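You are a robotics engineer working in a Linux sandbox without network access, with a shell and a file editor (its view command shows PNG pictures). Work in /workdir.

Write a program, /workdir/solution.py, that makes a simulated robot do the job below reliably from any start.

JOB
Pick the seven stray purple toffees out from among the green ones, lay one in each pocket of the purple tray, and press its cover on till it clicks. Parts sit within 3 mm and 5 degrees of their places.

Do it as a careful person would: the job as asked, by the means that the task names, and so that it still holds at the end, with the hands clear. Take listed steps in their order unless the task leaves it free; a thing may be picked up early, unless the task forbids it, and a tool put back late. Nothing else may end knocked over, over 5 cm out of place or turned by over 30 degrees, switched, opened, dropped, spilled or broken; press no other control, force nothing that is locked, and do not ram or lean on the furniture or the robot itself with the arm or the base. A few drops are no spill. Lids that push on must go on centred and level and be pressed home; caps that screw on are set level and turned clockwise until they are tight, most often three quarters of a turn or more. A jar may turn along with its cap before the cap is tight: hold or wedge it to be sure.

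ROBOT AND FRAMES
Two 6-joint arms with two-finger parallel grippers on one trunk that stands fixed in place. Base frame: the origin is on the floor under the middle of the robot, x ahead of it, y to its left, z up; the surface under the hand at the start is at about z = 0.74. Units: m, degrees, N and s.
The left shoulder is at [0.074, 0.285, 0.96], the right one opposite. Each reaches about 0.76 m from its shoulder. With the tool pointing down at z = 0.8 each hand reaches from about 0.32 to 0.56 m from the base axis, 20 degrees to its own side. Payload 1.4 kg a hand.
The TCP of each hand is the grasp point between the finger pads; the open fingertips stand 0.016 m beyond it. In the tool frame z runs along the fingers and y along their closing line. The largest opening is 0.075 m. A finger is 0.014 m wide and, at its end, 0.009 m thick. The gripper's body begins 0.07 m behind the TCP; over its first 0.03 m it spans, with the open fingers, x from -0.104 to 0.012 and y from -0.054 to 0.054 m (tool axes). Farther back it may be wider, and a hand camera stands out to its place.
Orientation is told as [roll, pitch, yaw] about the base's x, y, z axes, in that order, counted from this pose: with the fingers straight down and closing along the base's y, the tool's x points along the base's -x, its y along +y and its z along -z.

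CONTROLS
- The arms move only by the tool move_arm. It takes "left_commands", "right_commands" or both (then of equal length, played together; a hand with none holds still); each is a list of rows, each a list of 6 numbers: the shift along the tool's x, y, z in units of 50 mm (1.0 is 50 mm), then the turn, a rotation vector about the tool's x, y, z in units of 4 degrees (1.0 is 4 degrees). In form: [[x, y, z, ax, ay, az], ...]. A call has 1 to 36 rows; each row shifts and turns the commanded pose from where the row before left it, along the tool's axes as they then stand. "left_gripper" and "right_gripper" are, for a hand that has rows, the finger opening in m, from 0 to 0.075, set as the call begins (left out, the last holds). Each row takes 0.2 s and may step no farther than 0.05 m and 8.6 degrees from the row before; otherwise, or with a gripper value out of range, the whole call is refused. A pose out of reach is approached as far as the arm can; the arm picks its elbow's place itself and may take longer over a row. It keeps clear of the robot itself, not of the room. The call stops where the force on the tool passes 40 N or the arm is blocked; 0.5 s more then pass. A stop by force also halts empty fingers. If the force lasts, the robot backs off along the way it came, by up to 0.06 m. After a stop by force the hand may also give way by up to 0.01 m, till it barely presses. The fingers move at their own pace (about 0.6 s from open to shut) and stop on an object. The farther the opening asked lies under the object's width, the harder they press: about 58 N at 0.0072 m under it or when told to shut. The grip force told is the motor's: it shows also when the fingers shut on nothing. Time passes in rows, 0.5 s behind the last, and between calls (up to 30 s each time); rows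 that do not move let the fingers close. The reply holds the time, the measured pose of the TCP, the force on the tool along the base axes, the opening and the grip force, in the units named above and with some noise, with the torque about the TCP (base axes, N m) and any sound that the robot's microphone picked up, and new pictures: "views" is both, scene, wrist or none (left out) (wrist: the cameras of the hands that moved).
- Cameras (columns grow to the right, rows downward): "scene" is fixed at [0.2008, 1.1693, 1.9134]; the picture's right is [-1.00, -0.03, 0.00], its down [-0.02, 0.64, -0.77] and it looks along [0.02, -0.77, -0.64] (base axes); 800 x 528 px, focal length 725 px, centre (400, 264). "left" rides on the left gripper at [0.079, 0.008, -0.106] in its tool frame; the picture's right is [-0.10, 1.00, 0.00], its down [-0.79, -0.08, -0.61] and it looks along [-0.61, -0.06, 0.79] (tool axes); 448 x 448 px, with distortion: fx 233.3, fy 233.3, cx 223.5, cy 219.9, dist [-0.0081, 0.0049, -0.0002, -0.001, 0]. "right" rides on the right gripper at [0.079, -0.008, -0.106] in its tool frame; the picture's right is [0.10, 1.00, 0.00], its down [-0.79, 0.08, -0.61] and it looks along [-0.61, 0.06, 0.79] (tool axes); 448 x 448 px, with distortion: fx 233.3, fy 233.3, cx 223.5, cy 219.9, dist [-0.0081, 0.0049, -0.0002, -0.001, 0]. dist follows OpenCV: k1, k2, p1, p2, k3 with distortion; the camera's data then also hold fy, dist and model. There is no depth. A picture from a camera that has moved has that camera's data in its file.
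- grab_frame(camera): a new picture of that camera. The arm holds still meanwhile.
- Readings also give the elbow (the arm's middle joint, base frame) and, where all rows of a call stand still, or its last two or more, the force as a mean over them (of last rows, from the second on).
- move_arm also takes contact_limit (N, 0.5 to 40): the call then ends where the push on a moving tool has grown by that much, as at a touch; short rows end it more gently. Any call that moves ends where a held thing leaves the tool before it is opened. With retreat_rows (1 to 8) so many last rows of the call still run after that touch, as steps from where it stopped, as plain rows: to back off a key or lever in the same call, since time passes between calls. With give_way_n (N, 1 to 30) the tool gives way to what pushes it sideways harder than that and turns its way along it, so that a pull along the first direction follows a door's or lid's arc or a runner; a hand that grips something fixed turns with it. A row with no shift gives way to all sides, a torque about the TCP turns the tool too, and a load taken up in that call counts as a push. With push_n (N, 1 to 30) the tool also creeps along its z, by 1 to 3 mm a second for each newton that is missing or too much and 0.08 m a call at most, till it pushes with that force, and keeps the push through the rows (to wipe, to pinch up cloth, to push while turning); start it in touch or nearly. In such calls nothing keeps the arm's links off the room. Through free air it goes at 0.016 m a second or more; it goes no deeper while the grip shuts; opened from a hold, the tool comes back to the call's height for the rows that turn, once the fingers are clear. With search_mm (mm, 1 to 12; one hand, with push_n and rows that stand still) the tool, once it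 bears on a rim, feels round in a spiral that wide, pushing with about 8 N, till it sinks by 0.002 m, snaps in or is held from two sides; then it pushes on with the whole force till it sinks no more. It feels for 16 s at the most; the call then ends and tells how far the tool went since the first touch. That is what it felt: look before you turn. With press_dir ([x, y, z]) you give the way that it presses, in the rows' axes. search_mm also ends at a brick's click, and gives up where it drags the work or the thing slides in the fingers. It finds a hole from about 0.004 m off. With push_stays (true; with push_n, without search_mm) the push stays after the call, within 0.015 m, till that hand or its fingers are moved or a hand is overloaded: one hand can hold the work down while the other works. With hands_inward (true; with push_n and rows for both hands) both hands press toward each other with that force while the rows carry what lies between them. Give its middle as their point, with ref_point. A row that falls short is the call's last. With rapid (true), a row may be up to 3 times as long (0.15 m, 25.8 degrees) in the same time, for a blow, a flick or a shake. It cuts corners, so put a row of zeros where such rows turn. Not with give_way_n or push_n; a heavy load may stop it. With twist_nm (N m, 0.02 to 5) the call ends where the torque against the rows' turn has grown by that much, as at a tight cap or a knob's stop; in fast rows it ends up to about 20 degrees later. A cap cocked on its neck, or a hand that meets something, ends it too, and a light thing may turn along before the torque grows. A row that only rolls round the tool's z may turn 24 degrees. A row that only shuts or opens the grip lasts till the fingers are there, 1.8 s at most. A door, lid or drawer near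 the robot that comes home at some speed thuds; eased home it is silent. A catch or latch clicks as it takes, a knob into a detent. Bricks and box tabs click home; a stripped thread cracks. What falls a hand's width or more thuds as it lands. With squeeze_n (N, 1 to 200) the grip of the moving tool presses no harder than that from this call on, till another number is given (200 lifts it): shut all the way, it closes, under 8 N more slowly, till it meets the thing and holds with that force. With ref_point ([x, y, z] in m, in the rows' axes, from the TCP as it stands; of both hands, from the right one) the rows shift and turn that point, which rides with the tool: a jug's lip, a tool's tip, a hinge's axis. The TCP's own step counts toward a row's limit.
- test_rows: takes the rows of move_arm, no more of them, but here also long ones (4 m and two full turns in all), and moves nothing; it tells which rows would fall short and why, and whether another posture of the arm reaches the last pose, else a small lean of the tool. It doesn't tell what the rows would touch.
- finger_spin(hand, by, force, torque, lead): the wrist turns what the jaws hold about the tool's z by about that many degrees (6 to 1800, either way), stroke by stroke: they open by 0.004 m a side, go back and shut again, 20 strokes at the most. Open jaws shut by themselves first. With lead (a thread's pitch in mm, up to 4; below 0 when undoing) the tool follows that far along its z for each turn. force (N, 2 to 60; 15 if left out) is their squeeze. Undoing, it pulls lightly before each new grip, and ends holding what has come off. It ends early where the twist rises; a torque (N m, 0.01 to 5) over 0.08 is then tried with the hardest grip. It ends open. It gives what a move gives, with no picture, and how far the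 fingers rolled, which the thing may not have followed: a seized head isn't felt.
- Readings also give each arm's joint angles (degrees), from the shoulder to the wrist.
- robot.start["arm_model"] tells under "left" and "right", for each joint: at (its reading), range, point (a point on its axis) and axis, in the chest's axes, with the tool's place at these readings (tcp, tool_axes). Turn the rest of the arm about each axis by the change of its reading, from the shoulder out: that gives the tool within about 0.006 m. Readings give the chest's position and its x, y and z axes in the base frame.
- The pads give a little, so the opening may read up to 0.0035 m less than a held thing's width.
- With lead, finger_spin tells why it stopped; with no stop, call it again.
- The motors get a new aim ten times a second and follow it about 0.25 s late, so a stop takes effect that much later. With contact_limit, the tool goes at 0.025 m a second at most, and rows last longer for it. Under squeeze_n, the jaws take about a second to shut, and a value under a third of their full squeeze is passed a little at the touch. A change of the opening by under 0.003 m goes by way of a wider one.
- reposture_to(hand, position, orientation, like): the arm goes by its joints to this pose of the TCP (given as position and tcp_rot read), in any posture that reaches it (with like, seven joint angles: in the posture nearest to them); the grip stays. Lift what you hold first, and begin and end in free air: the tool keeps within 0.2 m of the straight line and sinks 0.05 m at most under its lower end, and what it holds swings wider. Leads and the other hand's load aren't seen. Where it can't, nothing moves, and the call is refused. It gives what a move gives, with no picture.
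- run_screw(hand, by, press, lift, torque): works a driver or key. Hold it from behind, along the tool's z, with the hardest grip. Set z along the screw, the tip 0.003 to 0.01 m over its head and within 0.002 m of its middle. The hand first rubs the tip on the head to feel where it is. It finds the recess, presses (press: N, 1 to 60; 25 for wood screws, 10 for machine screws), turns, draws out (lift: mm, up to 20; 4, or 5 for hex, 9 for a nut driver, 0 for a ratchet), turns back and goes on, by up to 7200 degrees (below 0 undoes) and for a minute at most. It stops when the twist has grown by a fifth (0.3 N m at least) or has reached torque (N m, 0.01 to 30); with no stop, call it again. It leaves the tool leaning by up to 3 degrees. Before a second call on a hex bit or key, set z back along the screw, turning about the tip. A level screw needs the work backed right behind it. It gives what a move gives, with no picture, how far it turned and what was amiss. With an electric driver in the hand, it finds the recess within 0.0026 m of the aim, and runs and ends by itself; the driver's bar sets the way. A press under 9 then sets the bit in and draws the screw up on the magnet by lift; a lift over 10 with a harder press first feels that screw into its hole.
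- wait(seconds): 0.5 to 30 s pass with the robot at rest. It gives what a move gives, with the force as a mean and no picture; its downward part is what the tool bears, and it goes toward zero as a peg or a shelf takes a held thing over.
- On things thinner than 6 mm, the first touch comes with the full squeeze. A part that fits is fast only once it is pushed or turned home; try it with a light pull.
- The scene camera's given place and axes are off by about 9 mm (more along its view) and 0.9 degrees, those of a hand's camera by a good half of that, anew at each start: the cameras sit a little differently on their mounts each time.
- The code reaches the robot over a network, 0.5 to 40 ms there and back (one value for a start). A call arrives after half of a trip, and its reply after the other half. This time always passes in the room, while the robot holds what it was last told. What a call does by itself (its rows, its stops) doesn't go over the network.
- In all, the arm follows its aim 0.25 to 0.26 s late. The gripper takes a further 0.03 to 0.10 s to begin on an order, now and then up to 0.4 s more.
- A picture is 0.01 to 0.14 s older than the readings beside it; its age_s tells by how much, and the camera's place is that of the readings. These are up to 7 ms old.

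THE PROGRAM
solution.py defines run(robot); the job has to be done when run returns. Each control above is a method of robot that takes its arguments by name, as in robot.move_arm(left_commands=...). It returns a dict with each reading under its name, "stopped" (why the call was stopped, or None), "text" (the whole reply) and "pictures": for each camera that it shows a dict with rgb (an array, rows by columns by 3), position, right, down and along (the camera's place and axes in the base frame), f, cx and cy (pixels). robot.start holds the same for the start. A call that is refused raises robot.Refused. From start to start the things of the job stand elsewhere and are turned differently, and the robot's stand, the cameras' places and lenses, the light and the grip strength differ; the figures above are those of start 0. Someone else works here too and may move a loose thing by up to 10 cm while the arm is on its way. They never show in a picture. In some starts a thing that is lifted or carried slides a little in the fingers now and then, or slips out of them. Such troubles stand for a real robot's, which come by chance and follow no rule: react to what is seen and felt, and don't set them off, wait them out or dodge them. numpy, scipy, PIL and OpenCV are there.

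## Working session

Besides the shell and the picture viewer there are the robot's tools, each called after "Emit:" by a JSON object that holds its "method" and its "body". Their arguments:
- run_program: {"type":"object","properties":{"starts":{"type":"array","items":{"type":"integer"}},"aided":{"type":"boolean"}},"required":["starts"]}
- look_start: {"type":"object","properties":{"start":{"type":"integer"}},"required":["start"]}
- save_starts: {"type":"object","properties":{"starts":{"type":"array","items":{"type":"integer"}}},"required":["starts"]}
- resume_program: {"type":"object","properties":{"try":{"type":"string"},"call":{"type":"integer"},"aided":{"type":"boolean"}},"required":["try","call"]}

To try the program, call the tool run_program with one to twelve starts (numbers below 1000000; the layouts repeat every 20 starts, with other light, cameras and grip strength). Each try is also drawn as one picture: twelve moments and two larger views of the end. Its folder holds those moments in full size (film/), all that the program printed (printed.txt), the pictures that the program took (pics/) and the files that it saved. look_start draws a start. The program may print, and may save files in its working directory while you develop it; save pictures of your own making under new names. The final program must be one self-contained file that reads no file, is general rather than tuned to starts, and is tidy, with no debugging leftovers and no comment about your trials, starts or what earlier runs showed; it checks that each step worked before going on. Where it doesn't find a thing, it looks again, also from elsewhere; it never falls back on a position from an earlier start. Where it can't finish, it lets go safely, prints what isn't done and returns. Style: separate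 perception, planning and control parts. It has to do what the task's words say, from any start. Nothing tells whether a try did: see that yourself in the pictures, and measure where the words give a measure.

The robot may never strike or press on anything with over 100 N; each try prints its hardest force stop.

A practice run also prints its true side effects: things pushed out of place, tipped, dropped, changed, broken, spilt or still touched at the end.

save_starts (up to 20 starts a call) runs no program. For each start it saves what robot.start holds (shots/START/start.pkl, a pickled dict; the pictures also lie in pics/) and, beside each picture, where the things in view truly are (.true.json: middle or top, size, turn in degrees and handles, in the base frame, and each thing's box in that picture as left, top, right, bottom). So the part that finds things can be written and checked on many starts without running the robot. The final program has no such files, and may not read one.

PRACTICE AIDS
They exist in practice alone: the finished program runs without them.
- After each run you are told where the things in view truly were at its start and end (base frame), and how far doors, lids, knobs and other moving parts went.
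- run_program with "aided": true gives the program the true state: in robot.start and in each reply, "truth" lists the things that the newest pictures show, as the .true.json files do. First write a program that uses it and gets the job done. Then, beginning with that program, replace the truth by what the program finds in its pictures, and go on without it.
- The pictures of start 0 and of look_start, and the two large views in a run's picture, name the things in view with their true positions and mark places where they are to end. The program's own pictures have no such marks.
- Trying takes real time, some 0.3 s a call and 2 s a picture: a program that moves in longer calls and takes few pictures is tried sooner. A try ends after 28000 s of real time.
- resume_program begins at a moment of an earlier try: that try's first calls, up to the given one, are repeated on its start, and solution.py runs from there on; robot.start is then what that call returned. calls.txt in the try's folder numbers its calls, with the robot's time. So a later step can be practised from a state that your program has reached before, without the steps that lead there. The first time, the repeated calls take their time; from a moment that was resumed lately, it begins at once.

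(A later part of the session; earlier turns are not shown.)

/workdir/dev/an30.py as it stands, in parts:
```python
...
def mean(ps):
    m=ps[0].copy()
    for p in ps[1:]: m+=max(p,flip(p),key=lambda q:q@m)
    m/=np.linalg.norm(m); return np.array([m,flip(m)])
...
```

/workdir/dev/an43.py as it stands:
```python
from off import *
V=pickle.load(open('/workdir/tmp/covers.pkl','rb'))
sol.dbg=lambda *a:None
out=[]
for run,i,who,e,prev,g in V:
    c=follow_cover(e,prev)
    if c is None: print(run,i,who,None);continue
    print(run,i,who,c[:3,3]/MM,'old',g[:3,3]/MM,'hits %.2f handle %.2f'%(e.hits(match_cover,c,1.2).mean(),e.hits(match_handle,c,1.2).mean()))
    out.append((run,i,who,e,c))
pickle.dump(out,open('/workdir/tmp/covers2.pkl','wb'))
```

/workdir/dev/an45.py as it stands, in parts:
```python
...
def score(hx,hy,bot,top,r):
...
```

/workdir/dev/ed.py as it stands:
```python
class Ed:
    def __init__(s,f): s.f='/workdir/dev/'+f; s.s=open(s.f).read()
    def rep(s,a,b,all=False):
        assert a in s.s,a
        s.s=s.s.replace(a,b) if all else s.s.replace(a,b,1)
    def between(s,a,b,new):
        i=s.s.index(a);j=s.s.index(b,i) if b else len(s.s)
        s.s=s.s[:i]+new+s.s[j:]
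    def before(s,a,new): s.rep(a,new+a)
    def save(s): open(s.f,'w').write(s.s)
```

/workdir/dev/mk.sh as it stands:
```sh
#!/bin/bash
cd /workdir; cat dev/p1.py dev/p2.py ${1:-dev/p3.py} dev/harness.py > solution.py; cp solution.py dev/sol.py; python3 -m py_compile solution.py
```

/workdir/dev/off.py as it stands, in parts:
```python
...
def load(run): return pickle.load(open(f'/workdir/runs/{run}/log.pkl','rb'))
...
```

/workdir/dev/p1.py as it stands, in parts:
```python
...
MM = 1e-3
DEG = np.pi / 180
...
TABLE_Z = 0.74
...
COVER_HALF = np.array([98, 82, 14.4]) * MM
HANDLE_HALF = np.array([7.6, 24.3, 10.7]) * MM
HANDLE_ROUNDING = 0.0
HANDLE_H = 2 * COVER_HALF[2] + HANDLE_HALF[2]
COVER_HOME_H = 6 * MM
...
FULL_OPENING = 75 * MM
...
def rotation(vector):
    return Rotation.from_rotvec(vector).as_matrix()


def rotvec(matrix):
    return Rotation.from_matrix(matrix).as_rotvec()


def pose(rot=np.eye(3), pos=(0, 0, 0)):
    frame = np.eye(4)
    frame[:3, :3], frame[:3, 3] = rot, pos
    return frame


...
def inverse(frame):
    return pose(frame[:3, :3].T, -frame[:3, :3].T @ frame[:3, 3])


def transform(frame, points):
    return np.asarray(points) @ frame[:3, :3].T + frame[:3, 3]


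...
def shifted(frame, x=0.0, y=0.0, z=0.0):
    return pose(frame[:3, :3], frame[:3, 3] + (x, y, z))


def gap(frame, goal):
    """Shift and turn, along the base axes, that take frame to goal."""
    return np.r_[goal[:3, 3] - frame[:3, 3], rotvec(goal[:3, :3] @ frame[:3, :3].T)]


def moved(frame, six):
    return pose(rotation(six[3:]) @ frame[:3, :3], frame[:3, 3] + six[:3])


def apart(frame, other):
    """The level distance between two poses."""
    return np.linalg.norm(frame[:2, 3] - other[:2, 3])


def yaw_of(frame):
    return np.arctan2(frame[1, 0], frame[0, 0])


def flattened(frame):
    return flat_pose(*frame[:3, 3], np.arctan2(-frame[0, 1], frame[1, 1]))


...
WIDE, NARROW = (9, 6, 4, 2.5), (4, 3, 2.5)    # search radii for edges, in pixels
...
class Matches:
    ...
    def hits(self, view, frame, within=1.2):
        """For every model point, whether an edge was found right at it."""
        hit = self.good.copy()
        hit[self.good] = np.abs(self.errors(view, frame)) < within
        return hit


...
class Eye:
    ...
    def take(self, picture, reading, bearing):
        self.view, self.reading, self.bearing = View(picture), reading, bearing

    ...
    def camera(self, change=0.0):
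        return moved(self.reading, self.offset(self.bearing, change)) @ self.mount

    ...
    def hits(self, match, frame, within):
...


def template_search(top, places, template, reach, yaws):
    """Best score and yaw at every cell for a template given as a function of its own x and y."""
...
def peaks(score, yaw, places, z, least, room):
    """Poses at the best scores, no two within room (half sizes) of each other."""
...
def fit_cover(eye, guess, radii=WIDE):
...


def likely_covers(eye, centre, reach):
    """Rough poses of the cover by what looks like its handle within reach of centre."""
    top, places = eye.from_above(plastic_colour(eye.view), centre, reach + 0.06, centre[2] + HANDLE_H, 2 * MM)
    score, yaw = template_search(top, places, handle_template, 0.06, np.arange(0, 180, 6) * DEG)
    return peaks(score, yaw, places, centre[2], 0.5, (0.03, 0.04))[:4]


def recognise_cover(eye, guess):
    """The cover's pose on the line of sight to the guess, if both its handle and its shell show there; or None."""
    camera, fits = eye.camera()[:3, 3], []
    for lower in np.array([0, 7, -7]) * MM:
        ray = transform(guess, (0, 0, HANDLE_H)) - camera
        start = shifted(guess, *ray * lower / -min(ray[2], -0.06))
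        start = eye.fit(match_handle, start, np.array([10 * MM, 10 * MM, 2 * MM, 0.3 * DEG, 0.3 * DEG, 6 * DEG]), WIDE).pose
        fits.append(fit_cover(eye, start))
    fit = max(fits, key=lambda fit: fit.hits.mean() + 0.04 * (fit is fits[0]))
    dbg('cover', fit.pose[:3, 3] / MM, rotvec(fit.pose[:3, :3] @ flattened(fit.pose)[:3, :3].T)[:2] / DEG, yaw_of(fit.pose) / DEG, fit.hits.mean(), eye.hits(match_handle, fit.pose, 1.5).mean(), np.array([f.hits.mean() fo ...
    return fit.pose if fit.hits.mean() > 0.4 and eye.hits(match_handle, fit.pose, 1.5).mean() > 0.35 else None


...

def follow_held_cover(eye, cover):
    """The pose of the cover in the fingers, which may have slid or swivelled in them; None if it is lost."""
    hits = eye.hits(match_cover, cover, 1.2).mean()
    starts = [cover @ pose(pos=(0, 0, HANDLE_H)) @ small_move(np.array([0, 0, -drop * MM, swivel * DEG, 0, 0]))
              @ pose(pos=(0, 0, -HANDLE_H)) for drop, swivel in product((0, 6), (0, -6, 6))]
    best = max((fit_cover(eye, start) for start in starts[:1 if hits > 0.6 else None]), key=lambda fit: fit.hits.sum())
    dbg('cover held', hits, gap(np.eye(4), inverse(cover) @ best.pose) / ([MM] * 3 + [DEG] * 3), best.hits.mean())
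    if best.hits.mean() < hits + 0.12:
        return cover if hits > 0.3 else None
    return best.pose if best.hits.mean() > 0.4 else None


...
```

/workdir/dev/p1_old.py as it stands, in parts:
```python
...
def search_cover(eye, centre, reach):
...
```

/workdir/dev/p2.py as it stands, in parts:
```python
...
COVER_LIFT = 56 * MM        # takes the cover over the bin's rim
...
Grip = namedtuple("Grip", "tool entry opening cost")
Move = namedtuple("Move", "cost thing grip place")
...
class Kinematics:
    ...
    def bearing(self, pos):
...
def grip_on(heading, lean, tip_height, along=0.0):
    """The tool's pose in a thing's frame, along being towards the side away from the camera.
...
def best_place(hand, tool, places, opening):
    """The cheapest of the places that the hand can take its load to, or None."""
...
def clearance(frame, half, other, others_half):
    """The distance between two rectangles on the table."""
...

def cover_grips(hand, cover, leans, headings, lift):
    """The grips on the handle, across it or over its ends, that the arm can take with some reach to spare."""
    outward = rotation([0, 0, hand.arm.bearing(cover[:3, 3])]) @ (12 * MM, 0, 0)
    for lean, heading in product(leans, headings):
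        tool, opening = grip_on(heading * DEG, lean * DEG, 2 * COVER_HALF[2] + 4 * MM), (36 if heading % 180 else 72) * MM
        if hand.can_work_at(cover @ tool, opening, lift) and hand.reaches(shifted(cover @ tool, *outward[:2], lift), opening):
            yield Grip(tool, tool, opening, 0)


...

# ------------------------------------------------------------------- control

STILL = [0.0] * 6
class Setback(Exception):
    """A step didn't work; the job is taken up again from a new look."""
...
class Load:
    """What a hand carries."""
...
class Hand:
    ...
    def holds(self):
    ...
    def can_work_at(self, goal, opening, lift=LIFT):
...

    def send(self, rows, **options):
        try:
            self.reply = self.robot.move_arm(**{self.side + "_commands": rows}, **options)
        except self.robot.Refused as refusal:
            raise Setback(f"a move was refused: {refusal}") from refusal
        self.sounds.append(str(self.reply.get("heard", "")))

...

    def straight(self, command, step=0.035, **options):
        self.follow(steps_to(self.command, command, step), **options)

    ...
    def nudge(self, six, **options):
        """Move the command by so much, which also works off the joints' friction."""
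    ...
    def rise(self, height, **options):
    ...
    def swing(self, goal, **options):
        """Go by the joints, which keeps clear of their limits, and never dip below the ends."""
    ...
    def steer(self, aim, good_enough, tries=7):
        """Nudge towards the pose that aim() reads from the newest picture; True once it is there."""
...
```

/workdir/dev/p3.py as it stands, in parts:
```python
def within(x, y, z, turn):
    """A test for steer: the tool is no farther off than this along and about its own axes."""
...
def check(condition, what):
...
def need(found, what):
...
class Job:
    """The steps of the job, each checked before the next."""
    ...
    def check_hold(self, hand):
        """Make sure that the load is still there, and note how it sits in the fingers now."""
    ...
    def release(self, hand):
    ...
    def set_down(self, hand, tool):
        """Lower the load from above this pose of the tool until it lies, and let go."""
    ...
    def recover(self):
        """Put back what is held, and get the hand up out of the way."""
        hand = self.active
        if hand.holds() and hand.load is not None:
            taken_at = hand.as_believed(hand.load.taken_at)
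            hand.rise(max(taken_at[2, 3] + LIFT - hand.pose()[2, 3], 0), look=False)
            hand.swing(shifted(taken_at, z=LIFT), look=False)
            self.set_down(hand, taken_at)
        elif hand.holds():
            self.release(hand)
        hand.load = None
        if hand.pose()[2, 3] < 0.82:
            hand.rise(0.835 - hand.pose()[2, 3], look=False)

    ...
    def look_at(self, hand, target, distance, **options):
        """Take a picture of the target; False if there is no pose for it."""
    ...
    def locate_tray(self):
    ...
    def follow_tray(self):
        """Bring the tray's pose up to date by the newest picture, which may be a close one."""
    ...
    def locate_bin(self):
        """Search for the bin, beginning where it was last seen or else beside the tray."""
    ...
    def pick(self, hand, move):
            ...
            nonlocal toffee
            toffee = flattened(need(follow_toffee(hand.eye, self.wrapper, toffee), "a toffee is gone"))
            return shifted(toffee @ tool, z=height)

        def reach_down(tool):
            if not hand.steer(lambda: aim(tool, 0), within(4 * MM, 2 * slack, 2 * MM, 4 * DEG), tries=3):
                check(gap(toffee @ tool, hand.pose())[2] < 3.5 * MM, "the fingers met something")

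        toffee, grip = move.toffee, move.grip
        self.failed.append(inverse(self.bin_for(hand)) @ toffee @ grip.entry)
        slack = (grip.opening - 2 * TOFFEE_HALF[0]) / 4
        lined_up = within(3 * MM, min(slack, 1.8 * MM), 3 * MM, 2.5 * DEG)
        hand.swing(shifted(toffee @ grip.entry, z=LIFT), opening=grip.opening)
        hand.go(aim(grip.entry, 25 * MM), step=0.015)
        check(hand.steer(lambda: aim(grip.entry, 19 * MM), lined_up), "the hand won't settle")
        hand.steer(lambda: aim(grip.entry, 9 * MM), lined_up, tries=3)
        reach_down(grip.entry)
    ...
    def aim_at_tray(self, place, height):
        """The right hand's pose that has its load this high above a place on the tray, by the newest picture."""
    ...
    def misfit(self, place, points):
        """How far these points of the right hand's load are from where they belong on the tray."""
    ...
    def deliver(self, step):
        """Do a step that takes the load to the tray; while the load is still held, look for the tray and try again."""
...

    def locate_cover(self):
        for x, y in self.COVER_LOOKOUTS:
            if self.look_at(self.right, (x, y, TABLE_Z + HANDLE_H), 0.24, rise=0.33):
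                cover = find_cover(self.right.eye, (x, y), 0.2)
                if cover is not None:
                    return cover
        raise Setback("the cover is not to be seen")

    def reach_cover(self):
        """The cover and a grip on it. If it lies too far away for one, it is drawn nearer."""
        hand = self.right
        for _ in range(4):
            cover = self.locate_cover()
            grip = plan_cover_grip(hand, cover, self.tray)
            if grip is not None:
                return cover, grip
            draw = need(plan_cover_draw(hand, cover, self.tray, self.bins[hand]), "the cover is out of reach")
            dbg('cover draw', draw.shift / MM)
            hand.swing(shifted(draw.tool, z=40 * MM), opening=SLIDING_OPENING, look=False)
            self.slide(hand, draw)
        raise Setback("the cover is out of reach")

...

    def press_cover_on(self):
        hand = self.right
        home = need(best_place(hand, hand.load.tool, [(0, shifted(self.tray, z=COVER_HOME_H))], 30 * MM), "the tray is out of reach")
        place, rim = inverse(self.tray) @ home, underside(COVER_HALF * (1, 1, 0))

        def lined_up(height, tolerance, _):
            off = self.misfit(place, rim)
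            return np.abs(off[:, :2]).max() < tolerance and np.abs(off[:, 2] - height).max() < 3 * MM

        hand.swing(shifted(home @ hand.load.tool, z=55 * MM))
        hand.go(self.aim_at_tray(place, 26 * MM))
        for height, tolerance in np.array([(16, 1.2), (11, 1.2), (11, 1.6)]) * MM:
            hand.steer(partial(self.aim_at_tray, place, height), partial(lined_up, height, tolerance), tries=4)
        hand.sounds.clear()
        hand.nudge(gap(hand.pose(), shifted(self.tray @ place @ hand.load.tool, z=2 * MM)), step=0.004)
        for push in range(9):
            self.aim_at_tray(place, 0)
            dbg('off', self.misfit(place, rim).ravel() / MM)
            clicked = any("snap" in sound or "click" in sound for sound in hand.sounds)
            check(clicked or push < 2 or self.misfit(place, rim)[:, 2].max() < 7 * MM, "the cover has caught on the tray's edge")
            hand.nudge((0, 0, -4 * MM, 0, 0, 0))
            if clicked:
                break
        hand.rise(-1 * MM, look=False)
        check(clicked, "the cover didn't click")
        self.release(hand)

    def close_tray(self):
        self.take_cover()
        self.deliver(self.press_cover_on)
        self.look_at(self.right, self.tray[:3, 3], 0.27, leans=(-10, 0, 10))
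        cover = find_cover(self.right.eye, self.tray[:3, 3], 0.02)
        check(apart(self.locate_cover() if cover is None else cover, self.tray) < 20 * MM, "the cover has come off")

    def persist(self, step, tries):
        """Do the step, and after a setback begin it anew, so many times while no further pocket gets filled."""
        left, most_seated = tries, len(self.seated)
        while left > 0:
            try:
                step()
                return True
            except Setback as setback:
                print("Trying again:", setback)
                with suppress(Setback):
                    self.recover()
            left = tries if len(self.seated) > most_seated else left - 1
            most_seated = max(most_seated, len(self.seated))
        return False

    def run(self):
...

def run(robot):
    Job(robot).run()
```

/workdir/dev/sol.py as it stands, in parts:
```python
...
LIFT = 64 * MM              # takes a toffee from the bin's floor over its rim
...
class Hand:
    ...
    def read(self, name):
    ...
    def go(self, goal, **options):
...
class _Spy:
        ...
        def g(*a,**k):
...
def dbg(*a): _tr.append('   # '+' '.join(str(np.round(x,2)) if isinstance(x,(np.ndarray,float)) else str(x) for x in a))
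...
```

```bash
cd /workdir/dev; cat > e_cov3.py <<'EOF'
from ed import Ed
e=Ed('p1.py')
e.rep("HANDLE_HALF = np.array([7.6, 24.3, 10.7]) * MM\nHANDLE_ROUNDING = 0.0\n","HANDLE_HALF, HANDLE_ROUNDING = np.array([7.7, 25.7, 10.8]) * MM, 3 * MM\n")
e.between("def recognise_cover(","def follow_held_cover(",'''def recognise_cover(eye, guesses):
    """The cover's pose on the line of sight to one of the guesses, if both its handle and its shell show; or None."""
    best, most = None, 0.37
    for lower, guess in product(np.array([0, 7, -7]) * MM, guesses):
        ray = transform(guess, (0, 0, HANDLE_H)) - eye.camera()[:3, 3]
        start = shifted(guess, *ray * lower / max(-ray[2], 0.06))
        start = eye.fit(match_handle, start, np.array([10 * MM, 10 * MM, 2 * MM, 0.3 * DEG, 0.3 * DEG, 6 * DEG]), WIDE).pose
        fit = fit_cover(eye, start)
        if fit.hits.mean() > most + 0.03 and eye.hits(match_handle, fit.pose, 1.5).mean() > 0.35:
            best, most = fit.pose, fit.hits.mean()
        if most > 0.72:
            break
    dbg('cover', np.zeros(3) if best is None else best[:3, 3] / MM, np.zeros(2) if best is None else rotvec(best[:3, :3] @ flattened(best)[:3, :3].T)[:2] / DEG, 0 if best is None else yaw_of(best) / DEG, most)
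    return best


def find_cover(eye, centre, reach):
    return recognise_cover(eye, likely_covers(eye, np.r_[centre[:2], TABLE_Z], reach))


def follow_cover(eye, cover):
    """The cover's pose near where it was, or None."""
    return recognise_cover(eye, [cover] + [pose(cover[:3, :3], likely[:3, 3]) for likely in likely_covers(eye, cover[:3, 3], 15 * MM)[:1]])


''')
e.rep("""    score, yaw = template_search(top, places, handle_template, 0.06, np.arange(0, 180, 6) * DEG)
    return peaks(score, yaw, places, centre[2], 0.5, (0.03, 0.04))[:4]""","""    score, yaw = template_search(top, places, handle_template, 0.06, np.arange(0, 180, 6) * DEG)
    score[np.abs(places - centre[:2]).max(2) > reach + 0.02] = 0
    return peaks(score, yaw, places, centre[2], 0.5, (0.03, 0.04))[:4]""")
e.save()
e=Ed('p2.py')
e.between("def cover_grips(","# ------------------------------------------------------------------- control",'''def cover_grips(hand, cover, leans, headings, lift, spare):
    """The grips on the handle, across it or over its ends, that the arm can take with so much reach to spare."""
    outward = rotation([0, 0, hand.arm.bearing(cover[:3, 3])]) @ (spare, 0, 0)
    for lean, heading in product(leans, headings):
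        tool, opening = grip_on(heading * DEG, lean * DEG, 2 * COVER_HALF[2] + 4 * MM), (36 if heading % 180 else 72) * MM
        if hand.can_work_at(shifted(cover @ tool, *outward), opening, lift):
            yield Grip(tool, tool, opening, 0)


def plan_cover_grip(hand, cover, tray):
    """A grip across the handle with which the cover can be put on the tray, or None."""
    home = [(0, shifted(tray, z=COVER_HOME_H))]
    grips = (grip for spare in (20 * MM, 4 * MM) for grip in cover_grips(hand, cover, (-8, 0, 6, 12, 18, 24), (90, -90), COVER_LIFT, spare))
    return next((grip for grip in grips if best_place(hand, grip.tool, home, grip.opening) is not None), None)


def plan_cover_relay(hand, cover, tray, bin_pose):
    """A short move of the cover over the bare table to where there is a grip for putting it on, or None."""
    def has_room(place):
        return all(clearance(moved(cover, gap(cover, place) * share), COVER_HALF[:2], *other) > room
                   for other in ((tray, TRAY_HALF), (bin_pose, BIN_HALF)) for share, room in ((0.33, 0), (0.66, 3 * MM), (1, 10 * MM)))

    grips = [grip for spare in (15 * MM, 0, -20 * MM) for headings in ((90, -90), (0, 180))
             for grip in cover_grips(hand, cover, (0, 10, 20, 28, 36, 44), headings, 30 * MM, spare)]
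    outward = rotation([0, 0, hand.arm.bearing(cover[:3, 3])])
    ways = product((0, -30, -60, -90, -120, -150), (0, 30, -30, 60, -60), (0, 25, -25, 50, -50, 75, -75))
    for out, aside, turn in sorted(ways, key=np.linalg.norm) if grips else ():
        place = moved(cover, np.r_[outward @ (out * MM, aside * MM, 0), 0, 0, turn * DEG])
        if has_room(place) and all(plan_cover_grip(hand, shifted(place, *outward[:, 0] * off), tray) for off in (15 * MM, -10 * MM)):
            for grip in grips:
                if hand.can_work_at(place @ grip.tool, grip.opening, 30 * MM):
                    return Move(0, cover, grip, place)
    return None


''')
e.between("    def send(","    def straight(",'''    def send(self, path, rest, **options):
        """Command the poses, then so many rows of rest. After a stop, the command is where the hand is."""
        steps = [inverse(before) @ after for before, after in zip([self.command] + path, path)]
        rows = [np.r_[step[:3, 3] / 0.05, rotvec(step[:3, :3]) / (4 * DEG)].tolist() for step in steps]
        try:
            self.reply = self.robot.move_arm(**{self.side + "_commands": rows + [STILL] * rest}, **options)
        except self.robot.Refused as refusal:
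            raise Setback(f"a move was refused: {refusal}") from refusal
        self.sounds.append(str(self.reply.get("heard", "")))
        if self.reply["stopped"] or any("out of reach" in key for key in self.reply):
            self.command, self.interrupted = self.reading(), True
        elif path:
            self.command = path[-1]

    def play(self, path, opening=None, rest=0, look=True, **options):
        """Run through the commanded poses, wait for the soft arm to stop swinging, then take a picture."""
        if opening is not None:
            options[self.side + "_gripper"] = float(np.clip(opening, 0, FULL_OPENING))
        self.interrupted = False
        self.send(path, rest, **options)
        for _ in range(5):
            before = self.reading()
            self.send([], 1, views="wrist" if look else "none")
            if np.linalg.norm(gap(before, self.reading())[:3]) < 0.7 * MM:
                break
        if look:
            reading = self.reading()
            self.eye.take(self.reply["pictures"][self.side], reading, self.arm.bearing(reading[:3, 3]))

''')
e.save()
e=Ed('p3.py')
e.rep("toffee, grip = move.toffee, move.grip","toffee, grip = move.thing, move.grip")
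e.between("    def reach_cover(","    def press_cover_on(",'''    def grip_cover(self, cover, grip):
        hand = self.right

        def above(height):
            nonlocal cover
            cover = need(follow_cover(hand.eye, cover), "the cover has moved")
            return shifted(flattened(cover) @ grip.tool, z=height)

        hand.swing(shifted(cover @ grip.tool, z=38 * MM), opening=grip.opening)
        check(hand.steer(lambda: above(27 * MM), within(4 * MM, 3 * MM, 5 * MM, 2.5 * DEG)), "the hand won't settle")
        hand.nudge(gap(hand.pose(), flattened(cover) @ grip.tool), step=0.01)
        hand.steer(lambda: above(0), within(2 * MM, 2 * MM, 2 * MM, 1.5 * DEG), tries=4)
        hand.grip(0, rest=6, squeeze_n=45)
        check(hand.holds(), "the grip missed the handle")
        hand.load = Load(inverse(cover) @ hand.pose(), hand.reading())
        hand.load.tool = inverse(need(follow_cover(hand.eye, cover), "the grip missed the handle")) @ hand.pose()

    def bring_cover_nearer(self, cover):
        hand = self.right
        move = need(plan_cover_relay(hand, cover, self.tray, self.bins[hand]), "the cover is out of reach")
        dbg('cover relay', gap(cover, move.place) / ([MM] * 3 + [DEG] * 3), move.grip.opening, np.arcsin(-move.grip.tool[2, 0]) / DEG)
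        self.grip_cover(cover, move.grip)
        tool = move.place @ inverse(cover) @ hand.pose()
        hand.rise(10 * MM, look=False)
        check(hand.holds(), "the load slipped out")
        self.set_down(hand, tool)

    def take_cover(self):
        """Grip the cover across its handle and lift it, after bringing it nearer if need be."""
        for _ in range(4):
            cover = flattened(self.locate_cover())
            grip = plan_cover_grip(self.right, cover, self.tray)
            if grip is not None:
                self.grip_cover(cover, grip)
                self.right.rise(COVER_LIFT)
                return self.check_hold(self.right)
            self.bring_cover_nearer(cover)
        raise Setback("the cover is out of reach")

''')
e.save()
EOF
python3 e_cov3.py; ./mk.sh; (python3 an41.py > ../tmp/an41.txt &) ; python3 an43.py | cut -c1-150; sleep 100; cat ../tmp/an41.txt
```

```text
024_start2 96 ['look_at', 'swing'] [ 577.5  -295.92  738.9 ] old [ 577.53 -295.92  738.89] hits 0.81 handle 0.81
024_start2 98 ['take_cover', 'swing'] [ 583.94 -294.53  741.43] old [ 584.34 -298.32  737.22] hits 0.71 handle 1.00
024_start2 101 ['steer', 'nudge'] [ 586.54 -291.8   741.85] old [ 589.18 -301.35  731.6 ] hits 0.65 handle 0.94
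024_start2 103 ['steer', 'nudge'] [ 587.69 -291.11  742.24] old [ 590.04 -300.05  733.07] hits 0.67 handle 1.00
024_start2 106 ['take_cover', 'nudge'] [ 585.18 -294.95  737.7 ] old [ 587.58 -303.24  730.03] hits 0.58 handle 0.82
024_start2 108 ['steer', 'nudge'] [ 585.   -294.98  736.76] old [ 587.4  -303.45  729.01] hits 0.58 handle 0.82
024_start2 110 ['steer', 'nudge'] [ 585.39 -295.67  736.05] old [ 587.85 -304.46  728.11] hits 0.58 handle 0.82
024_start2 112 ['take_cover', 'grip'] [ 584.22 -296.84  736.3 ] old [ 587.2  -304.77  728.79] hits 0.53 handle 0.72
024_start15 89 ['look_at', 'swing'] [ 570.13 -251.25  734.77] old [ 570.48 -251.2   733.99] hits 0.85 handle 0.94
024_start15 91 ['take_cover', 'swing'] [ 579.84 -247.    737.91] old [ 575.55 -249.51  731.67] hits 0.76 handle 0.91
024_start15 93 ['look_at', 'swing'] [ 570.21 -250.85  734.97] old [ 570.54 -250.81  734.17] hits 0.85 handle 0.97
024_start15 96 ['take_cover', 'swing'] [ 579.94 -247.08  738.19] old [ 577.57 -248.65  734.27] hits 0.72 handle 0.84
024_start15 98 ['look_at', 'swing'] [ 570.32 -251.06  734.77] old [ 570.64 -251.    733.98] hits 0.86 handle 0.97
024_start15 100 ['take_cover', 'swing'] [ 580.04 -247.03  737.93] old [ 574.26 -248.58  730.68] hits 0.77 handle 0.90
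024_start7 51 ['look_at', 'swing'] [ 661.42 -428.32  741.99] old [ 661.7  -428.34  741.66] hits 0.92 handle 1.00
024_start7 66 ['look_at', 'swing'] [ 655.45 -426.74  741.53] old [ 655.73 -426.72  741.18] hits 0.93 handle 1.00
024_start7 80 ['look_at', 'swing'] [ 647.85 -425.68  741.5 ] old [ 648.35 -425.67  740.91] hits 0.92 handle 1.00
024_start7 95 ['look_at', 'swing'] [ 641.62 -423.76  741.55] old [ 642.3  -423.74  740.77] hits 0.93 handle 1.00
024_start7 98 ['take_cover', 'swing'] [ 649.26 -419.07  742.69] old [ 649.76 -419.11  742.65] hits 0.65 handle 1.00
024_start7 101 ['steer', 'nudge'] [ 648.54 -419.04  742.86] old [ 649.1  -419.06  742.83] hits 0.64 handle 0.99
024_start7 104 ['take_cover', 'nudge'] [ 649.47 -419.67  742.88] old [ 649.55 -419.62  742.99] hits 0.54 handle 0.76
024_start7 106 ['take_cover', 'grip'] [ 648.36 -418.55  742.77] old [ 648.58 -418.55  742.82] hits 0.44 handle 0.50
023_start12 549 ['look_at', 'swing'] [ 578.87 -264.99  736.99] old [ 578.97 -264.66  736.11] hits 0.87 handle 0.90
023_start12 551 ['take_cover', 'swing'] [ 577.13 -264.37  735.02] old [ 577.1  -264.36  735.02] hits 0.81 handle 0.90
023_start12 554 ['steer', 'nudge'] [ 576.8  -263.22  735.04] old [ 576.81 -263.21  735.16] hits 0.77 handle 0.88
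023_start12 557 ['take_cover', 'nudge'] [ 577.39 -262.91  736.35] old [ 577.36 -262.92  736.39] hits 0.82 handle 0.88
023_start12 559 ['take_cover', 'grip'] [ 576.99 -262.68  736.58] old [ 576.96 -262.69  736.6 ] hits 0.74 handle 0.59
023_start18 565 ['look_at', 'swing'] [ 505.59 -260.39  731.93] old [ 505.59 -260.54  732.04] hits 0.83 handle 0.97
023_start18 567 ['take_cover', 'swing'] [ 505.37 -257.41  740.78] old [ 505.36 -257.26  740.68] hits 0.81 handle 1.00
023_start18 569 ['steer', 'nudge'] [ 505.   -254.81  740.64] old [ 504.99 -254.67  740.55] hits 0.80 handle 1.00
023_start18 571 ['steer', 'nudge'] [ 504.98 -255.09  741.  ] old [ 504.95 -254.95  740.89] hits 0.81 handle 1.00
023_start18 574 ['take_cover', 'nudge'] [ 504.61 -255.93  740.4 ] old [ 504.59 -255.78  740.26] hits 0.81 handle 1.00
023_start18 577 ['steer', 'nudge'] [ 504.44 -255.76  740.64] old [ 504.4  -255.61  740.5 ] hits 0.81 handle 1.00
023_start18 579 ['take_cover', 'grip'] [ 504.65 -255.6   740.75] old [ 504.62 -255.42  740.58] hits 0.75 handle 0.84
023_start2 608 ['look_at', 'swing'] [ 509.86 -295.39  744.19] old [ 509.93 -295.32  743.99] hits 0.81 handle 0.88
023_start2 610 ['take_cover', 'swing'] [ 507.84 -293.54  742.07] old [ 507.85 -293.57  742.04] hits 0.80 handle 0.94
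023_start2 613 ['steer', 'nudge'] [ 506.81 -293.71  742.43] old [ 506.84 -293.75  742.43] hits 0.81 handle 0.93
023_start2 615 ['steer', 'nudge'] [ 506.89 -293.67  742.91] old [ 506.93 -293.71  742.92] hits 0.81 handle 0.93
023_start2 617 ['take_cover', 'nudge'] [ 506.99 -293.34  742.35] old [ 507.03 -293.4   742.33] hits 0.79 handle 0.93
023_start2 619 ['steer', 'nudge'] [ 507.36 -293.31  742.26] old [ 507.55 -293.27  742.2 ] hits 0.70 handle 1.00
023_start2 621 ['take_cover', 'grip'] [ 506.4  -294.    742.15] old [ 506.37 -294.11  742.16] hits 0.65 handle 0.71
023_start23 413 ['look_at', 'swing'] [ 508.38 -357.51  730.49] old [ 508.41 -357.51  730.34] hits 0.82 handle 0.96
023_start23 416 ['take_cover', 'swing'] [ 511.11 -361.95  733.55] old [ 511.16 -361.98  733.58] hits 0.87 handle 0.94
023_start23 418 ['steer', 'nudge'] [ 511.2  -361.93  733.55] old [ 511.25 -361.96  733.57] hits 0.85 handle 0.94
023_start23 421 ['take_cover', 'nudge'] [ 510.65 -362.19  734.5 ] old [ 510.58 -361.88  733.57] hits 0.74 handle 1.00
023_start23 423 ['take_cover', 'grip'] [ 511.81 -362.48  733.56] old [ 511.89 -362.58  733.68] hits 0.71 handle 0.63
023_start24 591 ['look_at', 'swing'] [ 503.6  -296.83  733.73] old [ 504.39 -296.69  732.5 ] hits 0.78 handle 1.00
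023_start24 593 ['take_cover', 'swing'] [ 501.11 -297.    738.99] old [ 501.07 -297.    738.94] hits 0.79 handle 1.00
023_start24 595 ['steer', 'nudge'] [ 501.7  -297.61  739.44] old [ 501.66 -297.63  739.4 ] hits 0.78 handle 1.00
023_start24 597 ['take_cover', 'nudge'] [ 501.44 -297.17  739.38] old [ 501.36 -297.2   739.32] hits 0.77 handle 1.00
023_start24 599 ['take_cover', 'grip'] [ 500.28 -297.61  739.73] old [ 500.21 -297.64  739.68] hits 0.63 handle 0.56
023_start26 529 ['look_at', 'swing'] [ 465.79 -336.43  741.9 ] old [ 465.56 -336.33  741.2 ] hits 0.72 handle 1.00
023_start26 531 ['take_cover', 'swing'] [ 466.05 -336.36  742.26] old [ 465.14 -335.84  743.74] hits 0.72 handle 0.94
023_start26 533 ['steer', 'nudge'] [ 465.74 -336.79  742.22] old [ 465.76 -336.79  742.2 ] hits 0.73 handle 0.97
023_start26 535 ['take_cover', 'nudge'] [ 464.72 -335.42  744.  ] old [ 464.97 -335.77  743.79] hits 0.66 handle 1.00
023_start26 537 ['steer', 'nudge'] [ 463.85 -334.53  744.43] old [ 464.81 -335.02  743.22] hits 0.68 handle 1.00
023_start26 539 ['take_cover', 'grip'] [ 464.88 -334.57  744.09] old [ 465.63 -335.29  743.4 ] hits 0.64 handle 0.84
023_start27 384 ['look_at', 'swing'] [ 599.1  -402.32  736.66] old [ 599.29 -402.29  736.39] hits 0.86 handle 0.78
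023_start27 387 ['take_cover', 'swing'] [ 603.74 -399.89  741.56] old [ 603.77 -399.94  741.48] hits 0.81 handle 1.00
023_start27 389 ['steer', 'nudge'] [ 603.83 -399.23  741.32] old [ 603.86 -399.29  741.26] hits 0.79 handle 1.00
023_start27 391 ['take_cover', 'nudge'] [ 603.57 -399.57  741.36] old [ 603.54 -399.67  741.26] hits 0.78 handle 1.00
023_start27 393 ['steer', 'nudge'] [ 603.38 -400.83  742.03] old [ 603.36 -400.96  741.98] hits 0.76 handle 1.00
023_start27 395 ['steer', 'nudge'] [ 603.32 -401.29  741.86] old [ 603.31 -401.41  741.79] hits 0.76 handle 1.00
023_start27 397 ['take_cover', 'grip'] [ 603.31 -400.53  741.78] old [ 603.29 -400.53  741.74] hits 0.67 handle 0.60
023_start30 439 ['look_at', 'swing'] [ 526.38 -283.87  732.3 ] old [ 526.41 -283.61  731.74] hits 0.91 handle 0.94
023_start30 441 ['take_cover', 'swing'] [ 528.33 -281.44  735.35] old [ 527.63 -281.26  734.01] hits 0.78 handle 0.88
023_start30 443 ['steer', 'nudge'] [ 527.7  -280.65  734.69] old [ 527.73 -280.63  734.64] hits 0.73 handle 0.94
023_start30 445 ['take_cover', 'nudge'] [ 528.62 -279.6   736.38] old [ 528.19 -279.66  735.28] hits 0.73 handle 0.78
023_start30 447 ['take_cover', 'grip'] [ 528.74 -279.39  736.92] old [ 528.82 -279.41  736.89] hits 0.70 handle 0.54
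023_start33 504 ['look_at', 'swing'] [ 506.43 -285.47  736.55] old [ 506.59 -285.65  736.35] hits 0.80 handle 1.00
023_start33 506 ['take_cover', 'swing'] [ 505.24 -283.03  735.77] old [ 505.32 -283.    735.71] hits 0.73 handle 0.94
023_start33 509 ['steer', 'nudge'] [ 505.33 -283.39  735.71] old [ 505.49 -283.27  735.76] hits 0.67 handle 0.84
023_start33 511 ['take_cover', 'nudge'] [ 505.94 -283.54  736.68] old [ 505.95 -283.49  736.33] hits 0.75 handle 1.00
023_start33 513 ['steer', 'nudge'] [ 506.02 -283.42  736.61] old [ 505.84 -283.45  736.3 ] hits 0.81 handle 1.00
023_start33 515 ['take_cover', 'grip'] [ 505.91 -285.53  738.45] old [ 505.94 -285.47  738.4 ] hits 0.63 handle 0.65
023_start35 532 ['look_at', 'swing'] [ 548.57 -262.31  734.58] old [ 548.7  -262.38  733.93] hits 0.91 handle 0.99
023_start35 535 ['take_cover', 'swing'] [ 554.32 -252.9   737.22] old [ 553.56 -253.81  734.56] hits 0.70 handle 0.93
023_start35 538 ['steer', 'nudge'] [ 554.76 -252.63  737.71] old [ 554.82 -252.6   737.66] hits 0.76 handle 0.94
023_start35 541 ['take_cover', 'nudge'] [ 555.2  -252.02  738.13] old [ 555.28 -251.97  738.05] hits 0.77 handle 0.93
023_start35 543 ['take_cover', 'grip'] [ 554.92 -252.53  738.04] old [ 554.96 -252.5   738.03] hits 0.68 handle 0.71
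023_start36 551 ['look_at', 'swing'] [ 440.97 -305.61  742.17] old [ 441.42 -305.49  742.34] hits 0.53 handle 0.74
023_start36 554 ['take_cover', 'swing'] [ 440.43 -308.82  740.97] old [ 440.41 -308.72  740.76] hits 0.71 handle 1.00
023_start36 556 ['steer', 'nudge'] [ 443.02 -309.49  739.89] old [ 442.55 -309.43  739.75] hits 0.69 handle 0.94
023_start36 559 ['take_cover', 'nudge'] [ 440.96 -309.04  741.05] old [ 440.97 -309.01  740.81] hits 0.78 handle 1.00
023_start36 561 ['steer', 'nudge'] [ 440.4  -308.76  741.19] old [ 440.4  -308.75  740.94] hits 0.78 handle 1.00
023_start36 563 ['take_cover', 'grip'] [ 440.41 -309.45  741.16] old [ 440.4  -309.41  740.92] hits 0.71 handle 0.71
023_start37 721 ['look_at', 'swing'] [ 461.83 -291.51  726.6 ] old [ 458.61 -292.44  731.44] hits 0.60 handle 0.94
023_start37 723 ['take_cover', 'swing'] [ 457.48 -300.13  738.48] old [ 457.44 -300.16  738.44] hits 0.79 handle 1.00
023_start37 725 ['steer', 'nudge'] [ 457.71 -301.58  739.03] old [ 457.68 -301.62  738.99] hits 0.79 handle 1.00
023_start37 728 ['take_cover', 'nudge'] [ 458.33 -301.74  738.87] old [ 458.26 -301.81  738.81] hits 0.78 handle 1.00
023_start37 730 ['steer', 'nudge'] [ 458.26 -301.31  738.93] old [ 458.18 -301.38  738.86] hits 0.79 handle 1.00
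023_start37 732 ['steer', 'nudge'] [ 458.15 -301.58  739.  ] old [ 458.08 -301.65  738.93] hits 0.78 handle 1.00
023_start37 734 ['take_cover', 'grip'] [ 458.15 -302.34  739.1 ] old [ 458.07 -302.43  739.03] hits 0.68 handle 0.62
023_start37 739 ['look_at', 'swing'] [ 456.7  -296.53  733.46] old [ 457.   -296.5   732.97] hits 0.59 handle 0.69
023_start37 742 ['take_cover', 'swing'] [ 456.69 -305.07  738.91] old [ 456.65 -305.08  738.87] hits 0.72 handle 0.82
023_start37 744 ['steer', 'nudge'] [ 457.58 -306.16  738.95] old [ 457.55 -306.2   738.91] hits 0.79 handle 1.00
023_start37 747 ['take_cover', 'nudge'] [ 457.95 -306.24  738.92] old [ 457.87 -306.3   738.84] hits 0.78 handle 1.00
023_start37 749 ['take_cover', 'grip'] [ 457.69 -306.77  738.87] old [ 457.63 -306.84  738.81] hits 0.67 handle 0.63
0 [ 0.48 -0.27] l-0w36 [l20w36 30mm 0d 2s] l12w36 l12w36 - -
1 [ 0.46 -0.26] l-8w36 l12w36 l12w36 l6w36 - -
2 [ 0.51 -0.3 ] l-0w36 [l36w36 42mm 0d 4s] [l20w36 30mm 0d 1s] l-8w36 l6w36 l-8w36
3 [ 0.51 -0.36] l-0w36 [l28w36 60mm 0d 5s] [l20w36 30mm 0d 2s] [l28w36 60mm 0d 9s] - l12w36
4 [ 0.5 -0.3] l-0w36 [l20w72 60mm 0d 6s] [l20w72 30mm 0d 1s] [l20w36 0mm -25d 1s] l-0w36 l-0w36
5 [ 0.54 -0.27] l-8w36 [l36w72 60mm 0d 6s] [l28w72 60mm 25d 8s] [l28w72 60mm 0d 8s] - l-8w36
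6 [ 0.46 -0.33] l-8w36 l-8w36 l-8w36 l-8w36 - l-8w36
7 [ 0.6 -0.4] l24w36 [l44w36 120mm 0d 23s] [l36w36 90mm 0d 13s] [l44w36 90mm -25d 17s] l24w36 [l28w36 30mm 0d 1s]
8 [ 0.51 -0.29] l-8w36 [l36w36 30mm 0d 1s] [l20w72 42mm 0d 2s] [l20w36 30mm 25d 2s] - l-0w36
9 [ 0.5  -0.28] l-0w36 [l28w36 60mm 0d 6s] [l20w36 30mm 0d 1s] [l20w36 30mm 0d 2s] - l-8w36
```

```bash
cd /workdir/dev; cat ../tmp/an41.txt | tail -10; cat > e_cov4.py <<'EOF'
from ed import Ed
e=Ed('p3.py')
e.rep("""            hand.rise(max(taken_at[2, 3] + LIFT - hand.pose()[2, 3], 0), look=False)
            hand.swing(shifted(taken_at, z=LIFT), look=False)
""","""            if apart(hand.pose(), taken_at) > 12 * MM:
                hand.rise(max(taken_at[2, 3] + LIFT - hand.pose()[2, 3], 0), look=False)
                hand.swing(shifted(taken_at, z=COVER_LIFT if hand.load.first_print is None else LIFT), look=False)
""")
e.between("        hand.sounds.clear()","    def persist(",'''        hand.sounds.clear()
        hand.nudge(gap(hand.pose(), shifted(self.tray @ place @ hand.load.tool, z=2 * MM)), step=0.004)
        pushes = 0
        while not any("snap" in sound or "click" in sound for sound in hand.sounds):
            check(pushes < 9, "the cover didn't click")
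            self.aim_at_tray(place, 0)
            dbg('off', self.misfit(place, rim).ravel() / MM)
            check(pushes < 2 or self.misfit(place, rim)[:, 2].max() < 7 * MM, "the cover has caught on the tray's edge")
            hand.nudge((0, 0, -4 * MM, 0, 0, 0))
            pushes += 1
        hand.nudge((0, 0, -4 * MM, 0, 0, 0), look=False)
        hand.rise(-1 * MM, look=False)
        self.release(hand)

    def close_tray(self):
        self.take_cover()
        self.deliver(self.press_cover_on)
        self.look_at(self.right, self.tray[:3, 3], 0.27, leans=(-10, 0, 10))
        tray = follow_tray(self.right.eye, self.tray)
        cover = follow_cover(self.right.eye, shifted(self.tray if tray is None else tray, z=COVER_HOME_H))
        cover = self.search_cover() if cover is None else cover
        check(cover is None or apart(cover, self.tray) < 20 * MM, "the cover has come off")

''')
e.between("    def locate_cover(","    def grip_cover(",'''    def search_cover(self):
        for x, y in self.COVER_LOOKOUTS:
            if self.look_at(self.right, (x, y, TABLE_Z + HANDLE_H), 0.24, rise=0.33):
                cover = find_cover(self.right.eye, (x, y), 0.2)
                if cover is not None:
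                    return flattened(cover)
        return None

    def locate_cover(self):
        return need(self.search_cover(), "the cover is not to be seen")

''')
e.rep("cover = flattened(self.locate_cover())","cover = self.locate_cover()")
e.save()
s=open('p3.py').read()
base=s[:s.index("def run(robot):\n    Job")]
open('e30.py','w').write(base+'''def run(robot):
    job = Job(robot)
    hand = job.right
    job.locate_tray()
    job.locate_bin()
    cover = job.locate_cover()
    rng = np.random.default_rng(int(abs(robot.start["right_position"][1]) * 1e4))
    for _ in range(40):
        a = rng.uniform(-0.9, 0.9)
        place = moved(cover, np.r_[0.1 * np.cos(a), 0.1 * np.sin(a), 0, 0, 0, rng.uniform(-0.5, 0.5)])
        if clearance(place, COVER_HALF[:2], job.bins[hand], BIN_HALF) < 0.01:
            continue
        grips = [g for h in ((90, -90), (0, 180)) for g in cover_grips(hand, place, (20, 28, 36, 44), h, 0.02, -0.01) if hand.can_work_at(cover @ g.tool, g.opening, 0.03)]
        if grips:
            print("placing", place[:3, 3], yaw_of(place) / DEG, grips[0].opening, np.arcsin(-grips[0].tool[2, 0]) / DEG)
            def shove():
                job.grip_cover(job.locate_cover(), grips[0])
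                tool = place @ inverse(cover) @ hand.pose()
                hand.rise(0.01, look=False)
                job.set_down(hand, tool)
            print(job.persist(shove, 2))
            break
    print(job.persist(job.close_tray, 4))
''')
open('e31.py','w').write(base+'''def run(robot):
    job = Job(robot)
    hand = job.right
    job.locate_tray()
    job.locate_bin()
    rng = np.random.default_rng(int(abs(robot.start["right_position"][1]) * 1e4))
    def drop():
        job.take_cover()
        home = best_place(hand, hand.load.tool, [(0, shifted(job.tray, z=COVER_HOME_H))], 30 * MM)
        hand.swing(shifted(home @ hand.load.tool, z=55 * MM))
        off = rng.choice([0, 4, 12, 50]) * MM
        print("drop", off)
        hand.go(shifted(job.aim_at_tray(inverse(job.tray) @ home, 30 * MM), off, off / 2))
        hand.grip(0.03)
        hand.grip(0)
        job.recover()
    print(job.persist(drop, 2))
    print(job.persist(job.close_tray, 4))
''')
EOF
python3 e_cov4.py; ./mk.sh dev/e30.py && echo ok
```

```text
2 [ 0.51 -0.3 ] l-0w36 [l36w36 42mm 0d 4s] [l20w36 30mm 0d 1s] l-8w36 l6w36 l-8w36
3 [ 0.51 -0.36] l-0w36 [l28w36 60mm 0d 5s] [l20w36 30mm 0d 2s] [l28w36 60mm 0d 9s] - l12w36
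4 [ 0.5 -0.3] l-0w36 [l20w72 60mm 0d 6s] [l20w72 30mm 0d 1s] [l20w36 0mm -25d 1s] l-0w36 l-0w36
5 [ 0.54 -0.27] l-8w36 [l36w72 60mm 0d 6s] [l28w72 60mm 25d 8s] [l28w72 60mm 0d 8s] - l-8w36
6 [ 0.46 -0.33] l-8w36 l-8w36 l-8w36 l-8w36 - l-8w36
7 [ 0.6 -0.4] l24w36 [l44w36 120mm 0d 23s] [l36w36 90mm 0d 13s] [l44w36 90mm -25d 17s] l24w36 [l28w36 30mm 0d 1s]
8 [ 0.51 -0.29] l-8w36 [l36w36 30mm 0d 1s] [l20w72 42mm 0d 2s] [l20w36 30mm 25d 2s] - l-0w36
9 [ 0.5  -0.28] l-0w36 [l28w36 60mm 0d 6s] [l20w36 30mm 0d 1s] [l20w36 30mm 0d 2s] - l-8w36
10 [ 0.53 -0.28] l-8w36 [l28w72 60mm 0d 7s] [l28w72 60mm 0d 4s] [l28w36 42mm 0d 2s] - l-8w36
11 [ 0.5  -0.56] l12w36 [l36w36 90mm 50d 19s] [l28w36 67mm 25d 2s] [l44w72 95mm 0d 19s] - [l28w36 108mm 0d 15s]
ok
```

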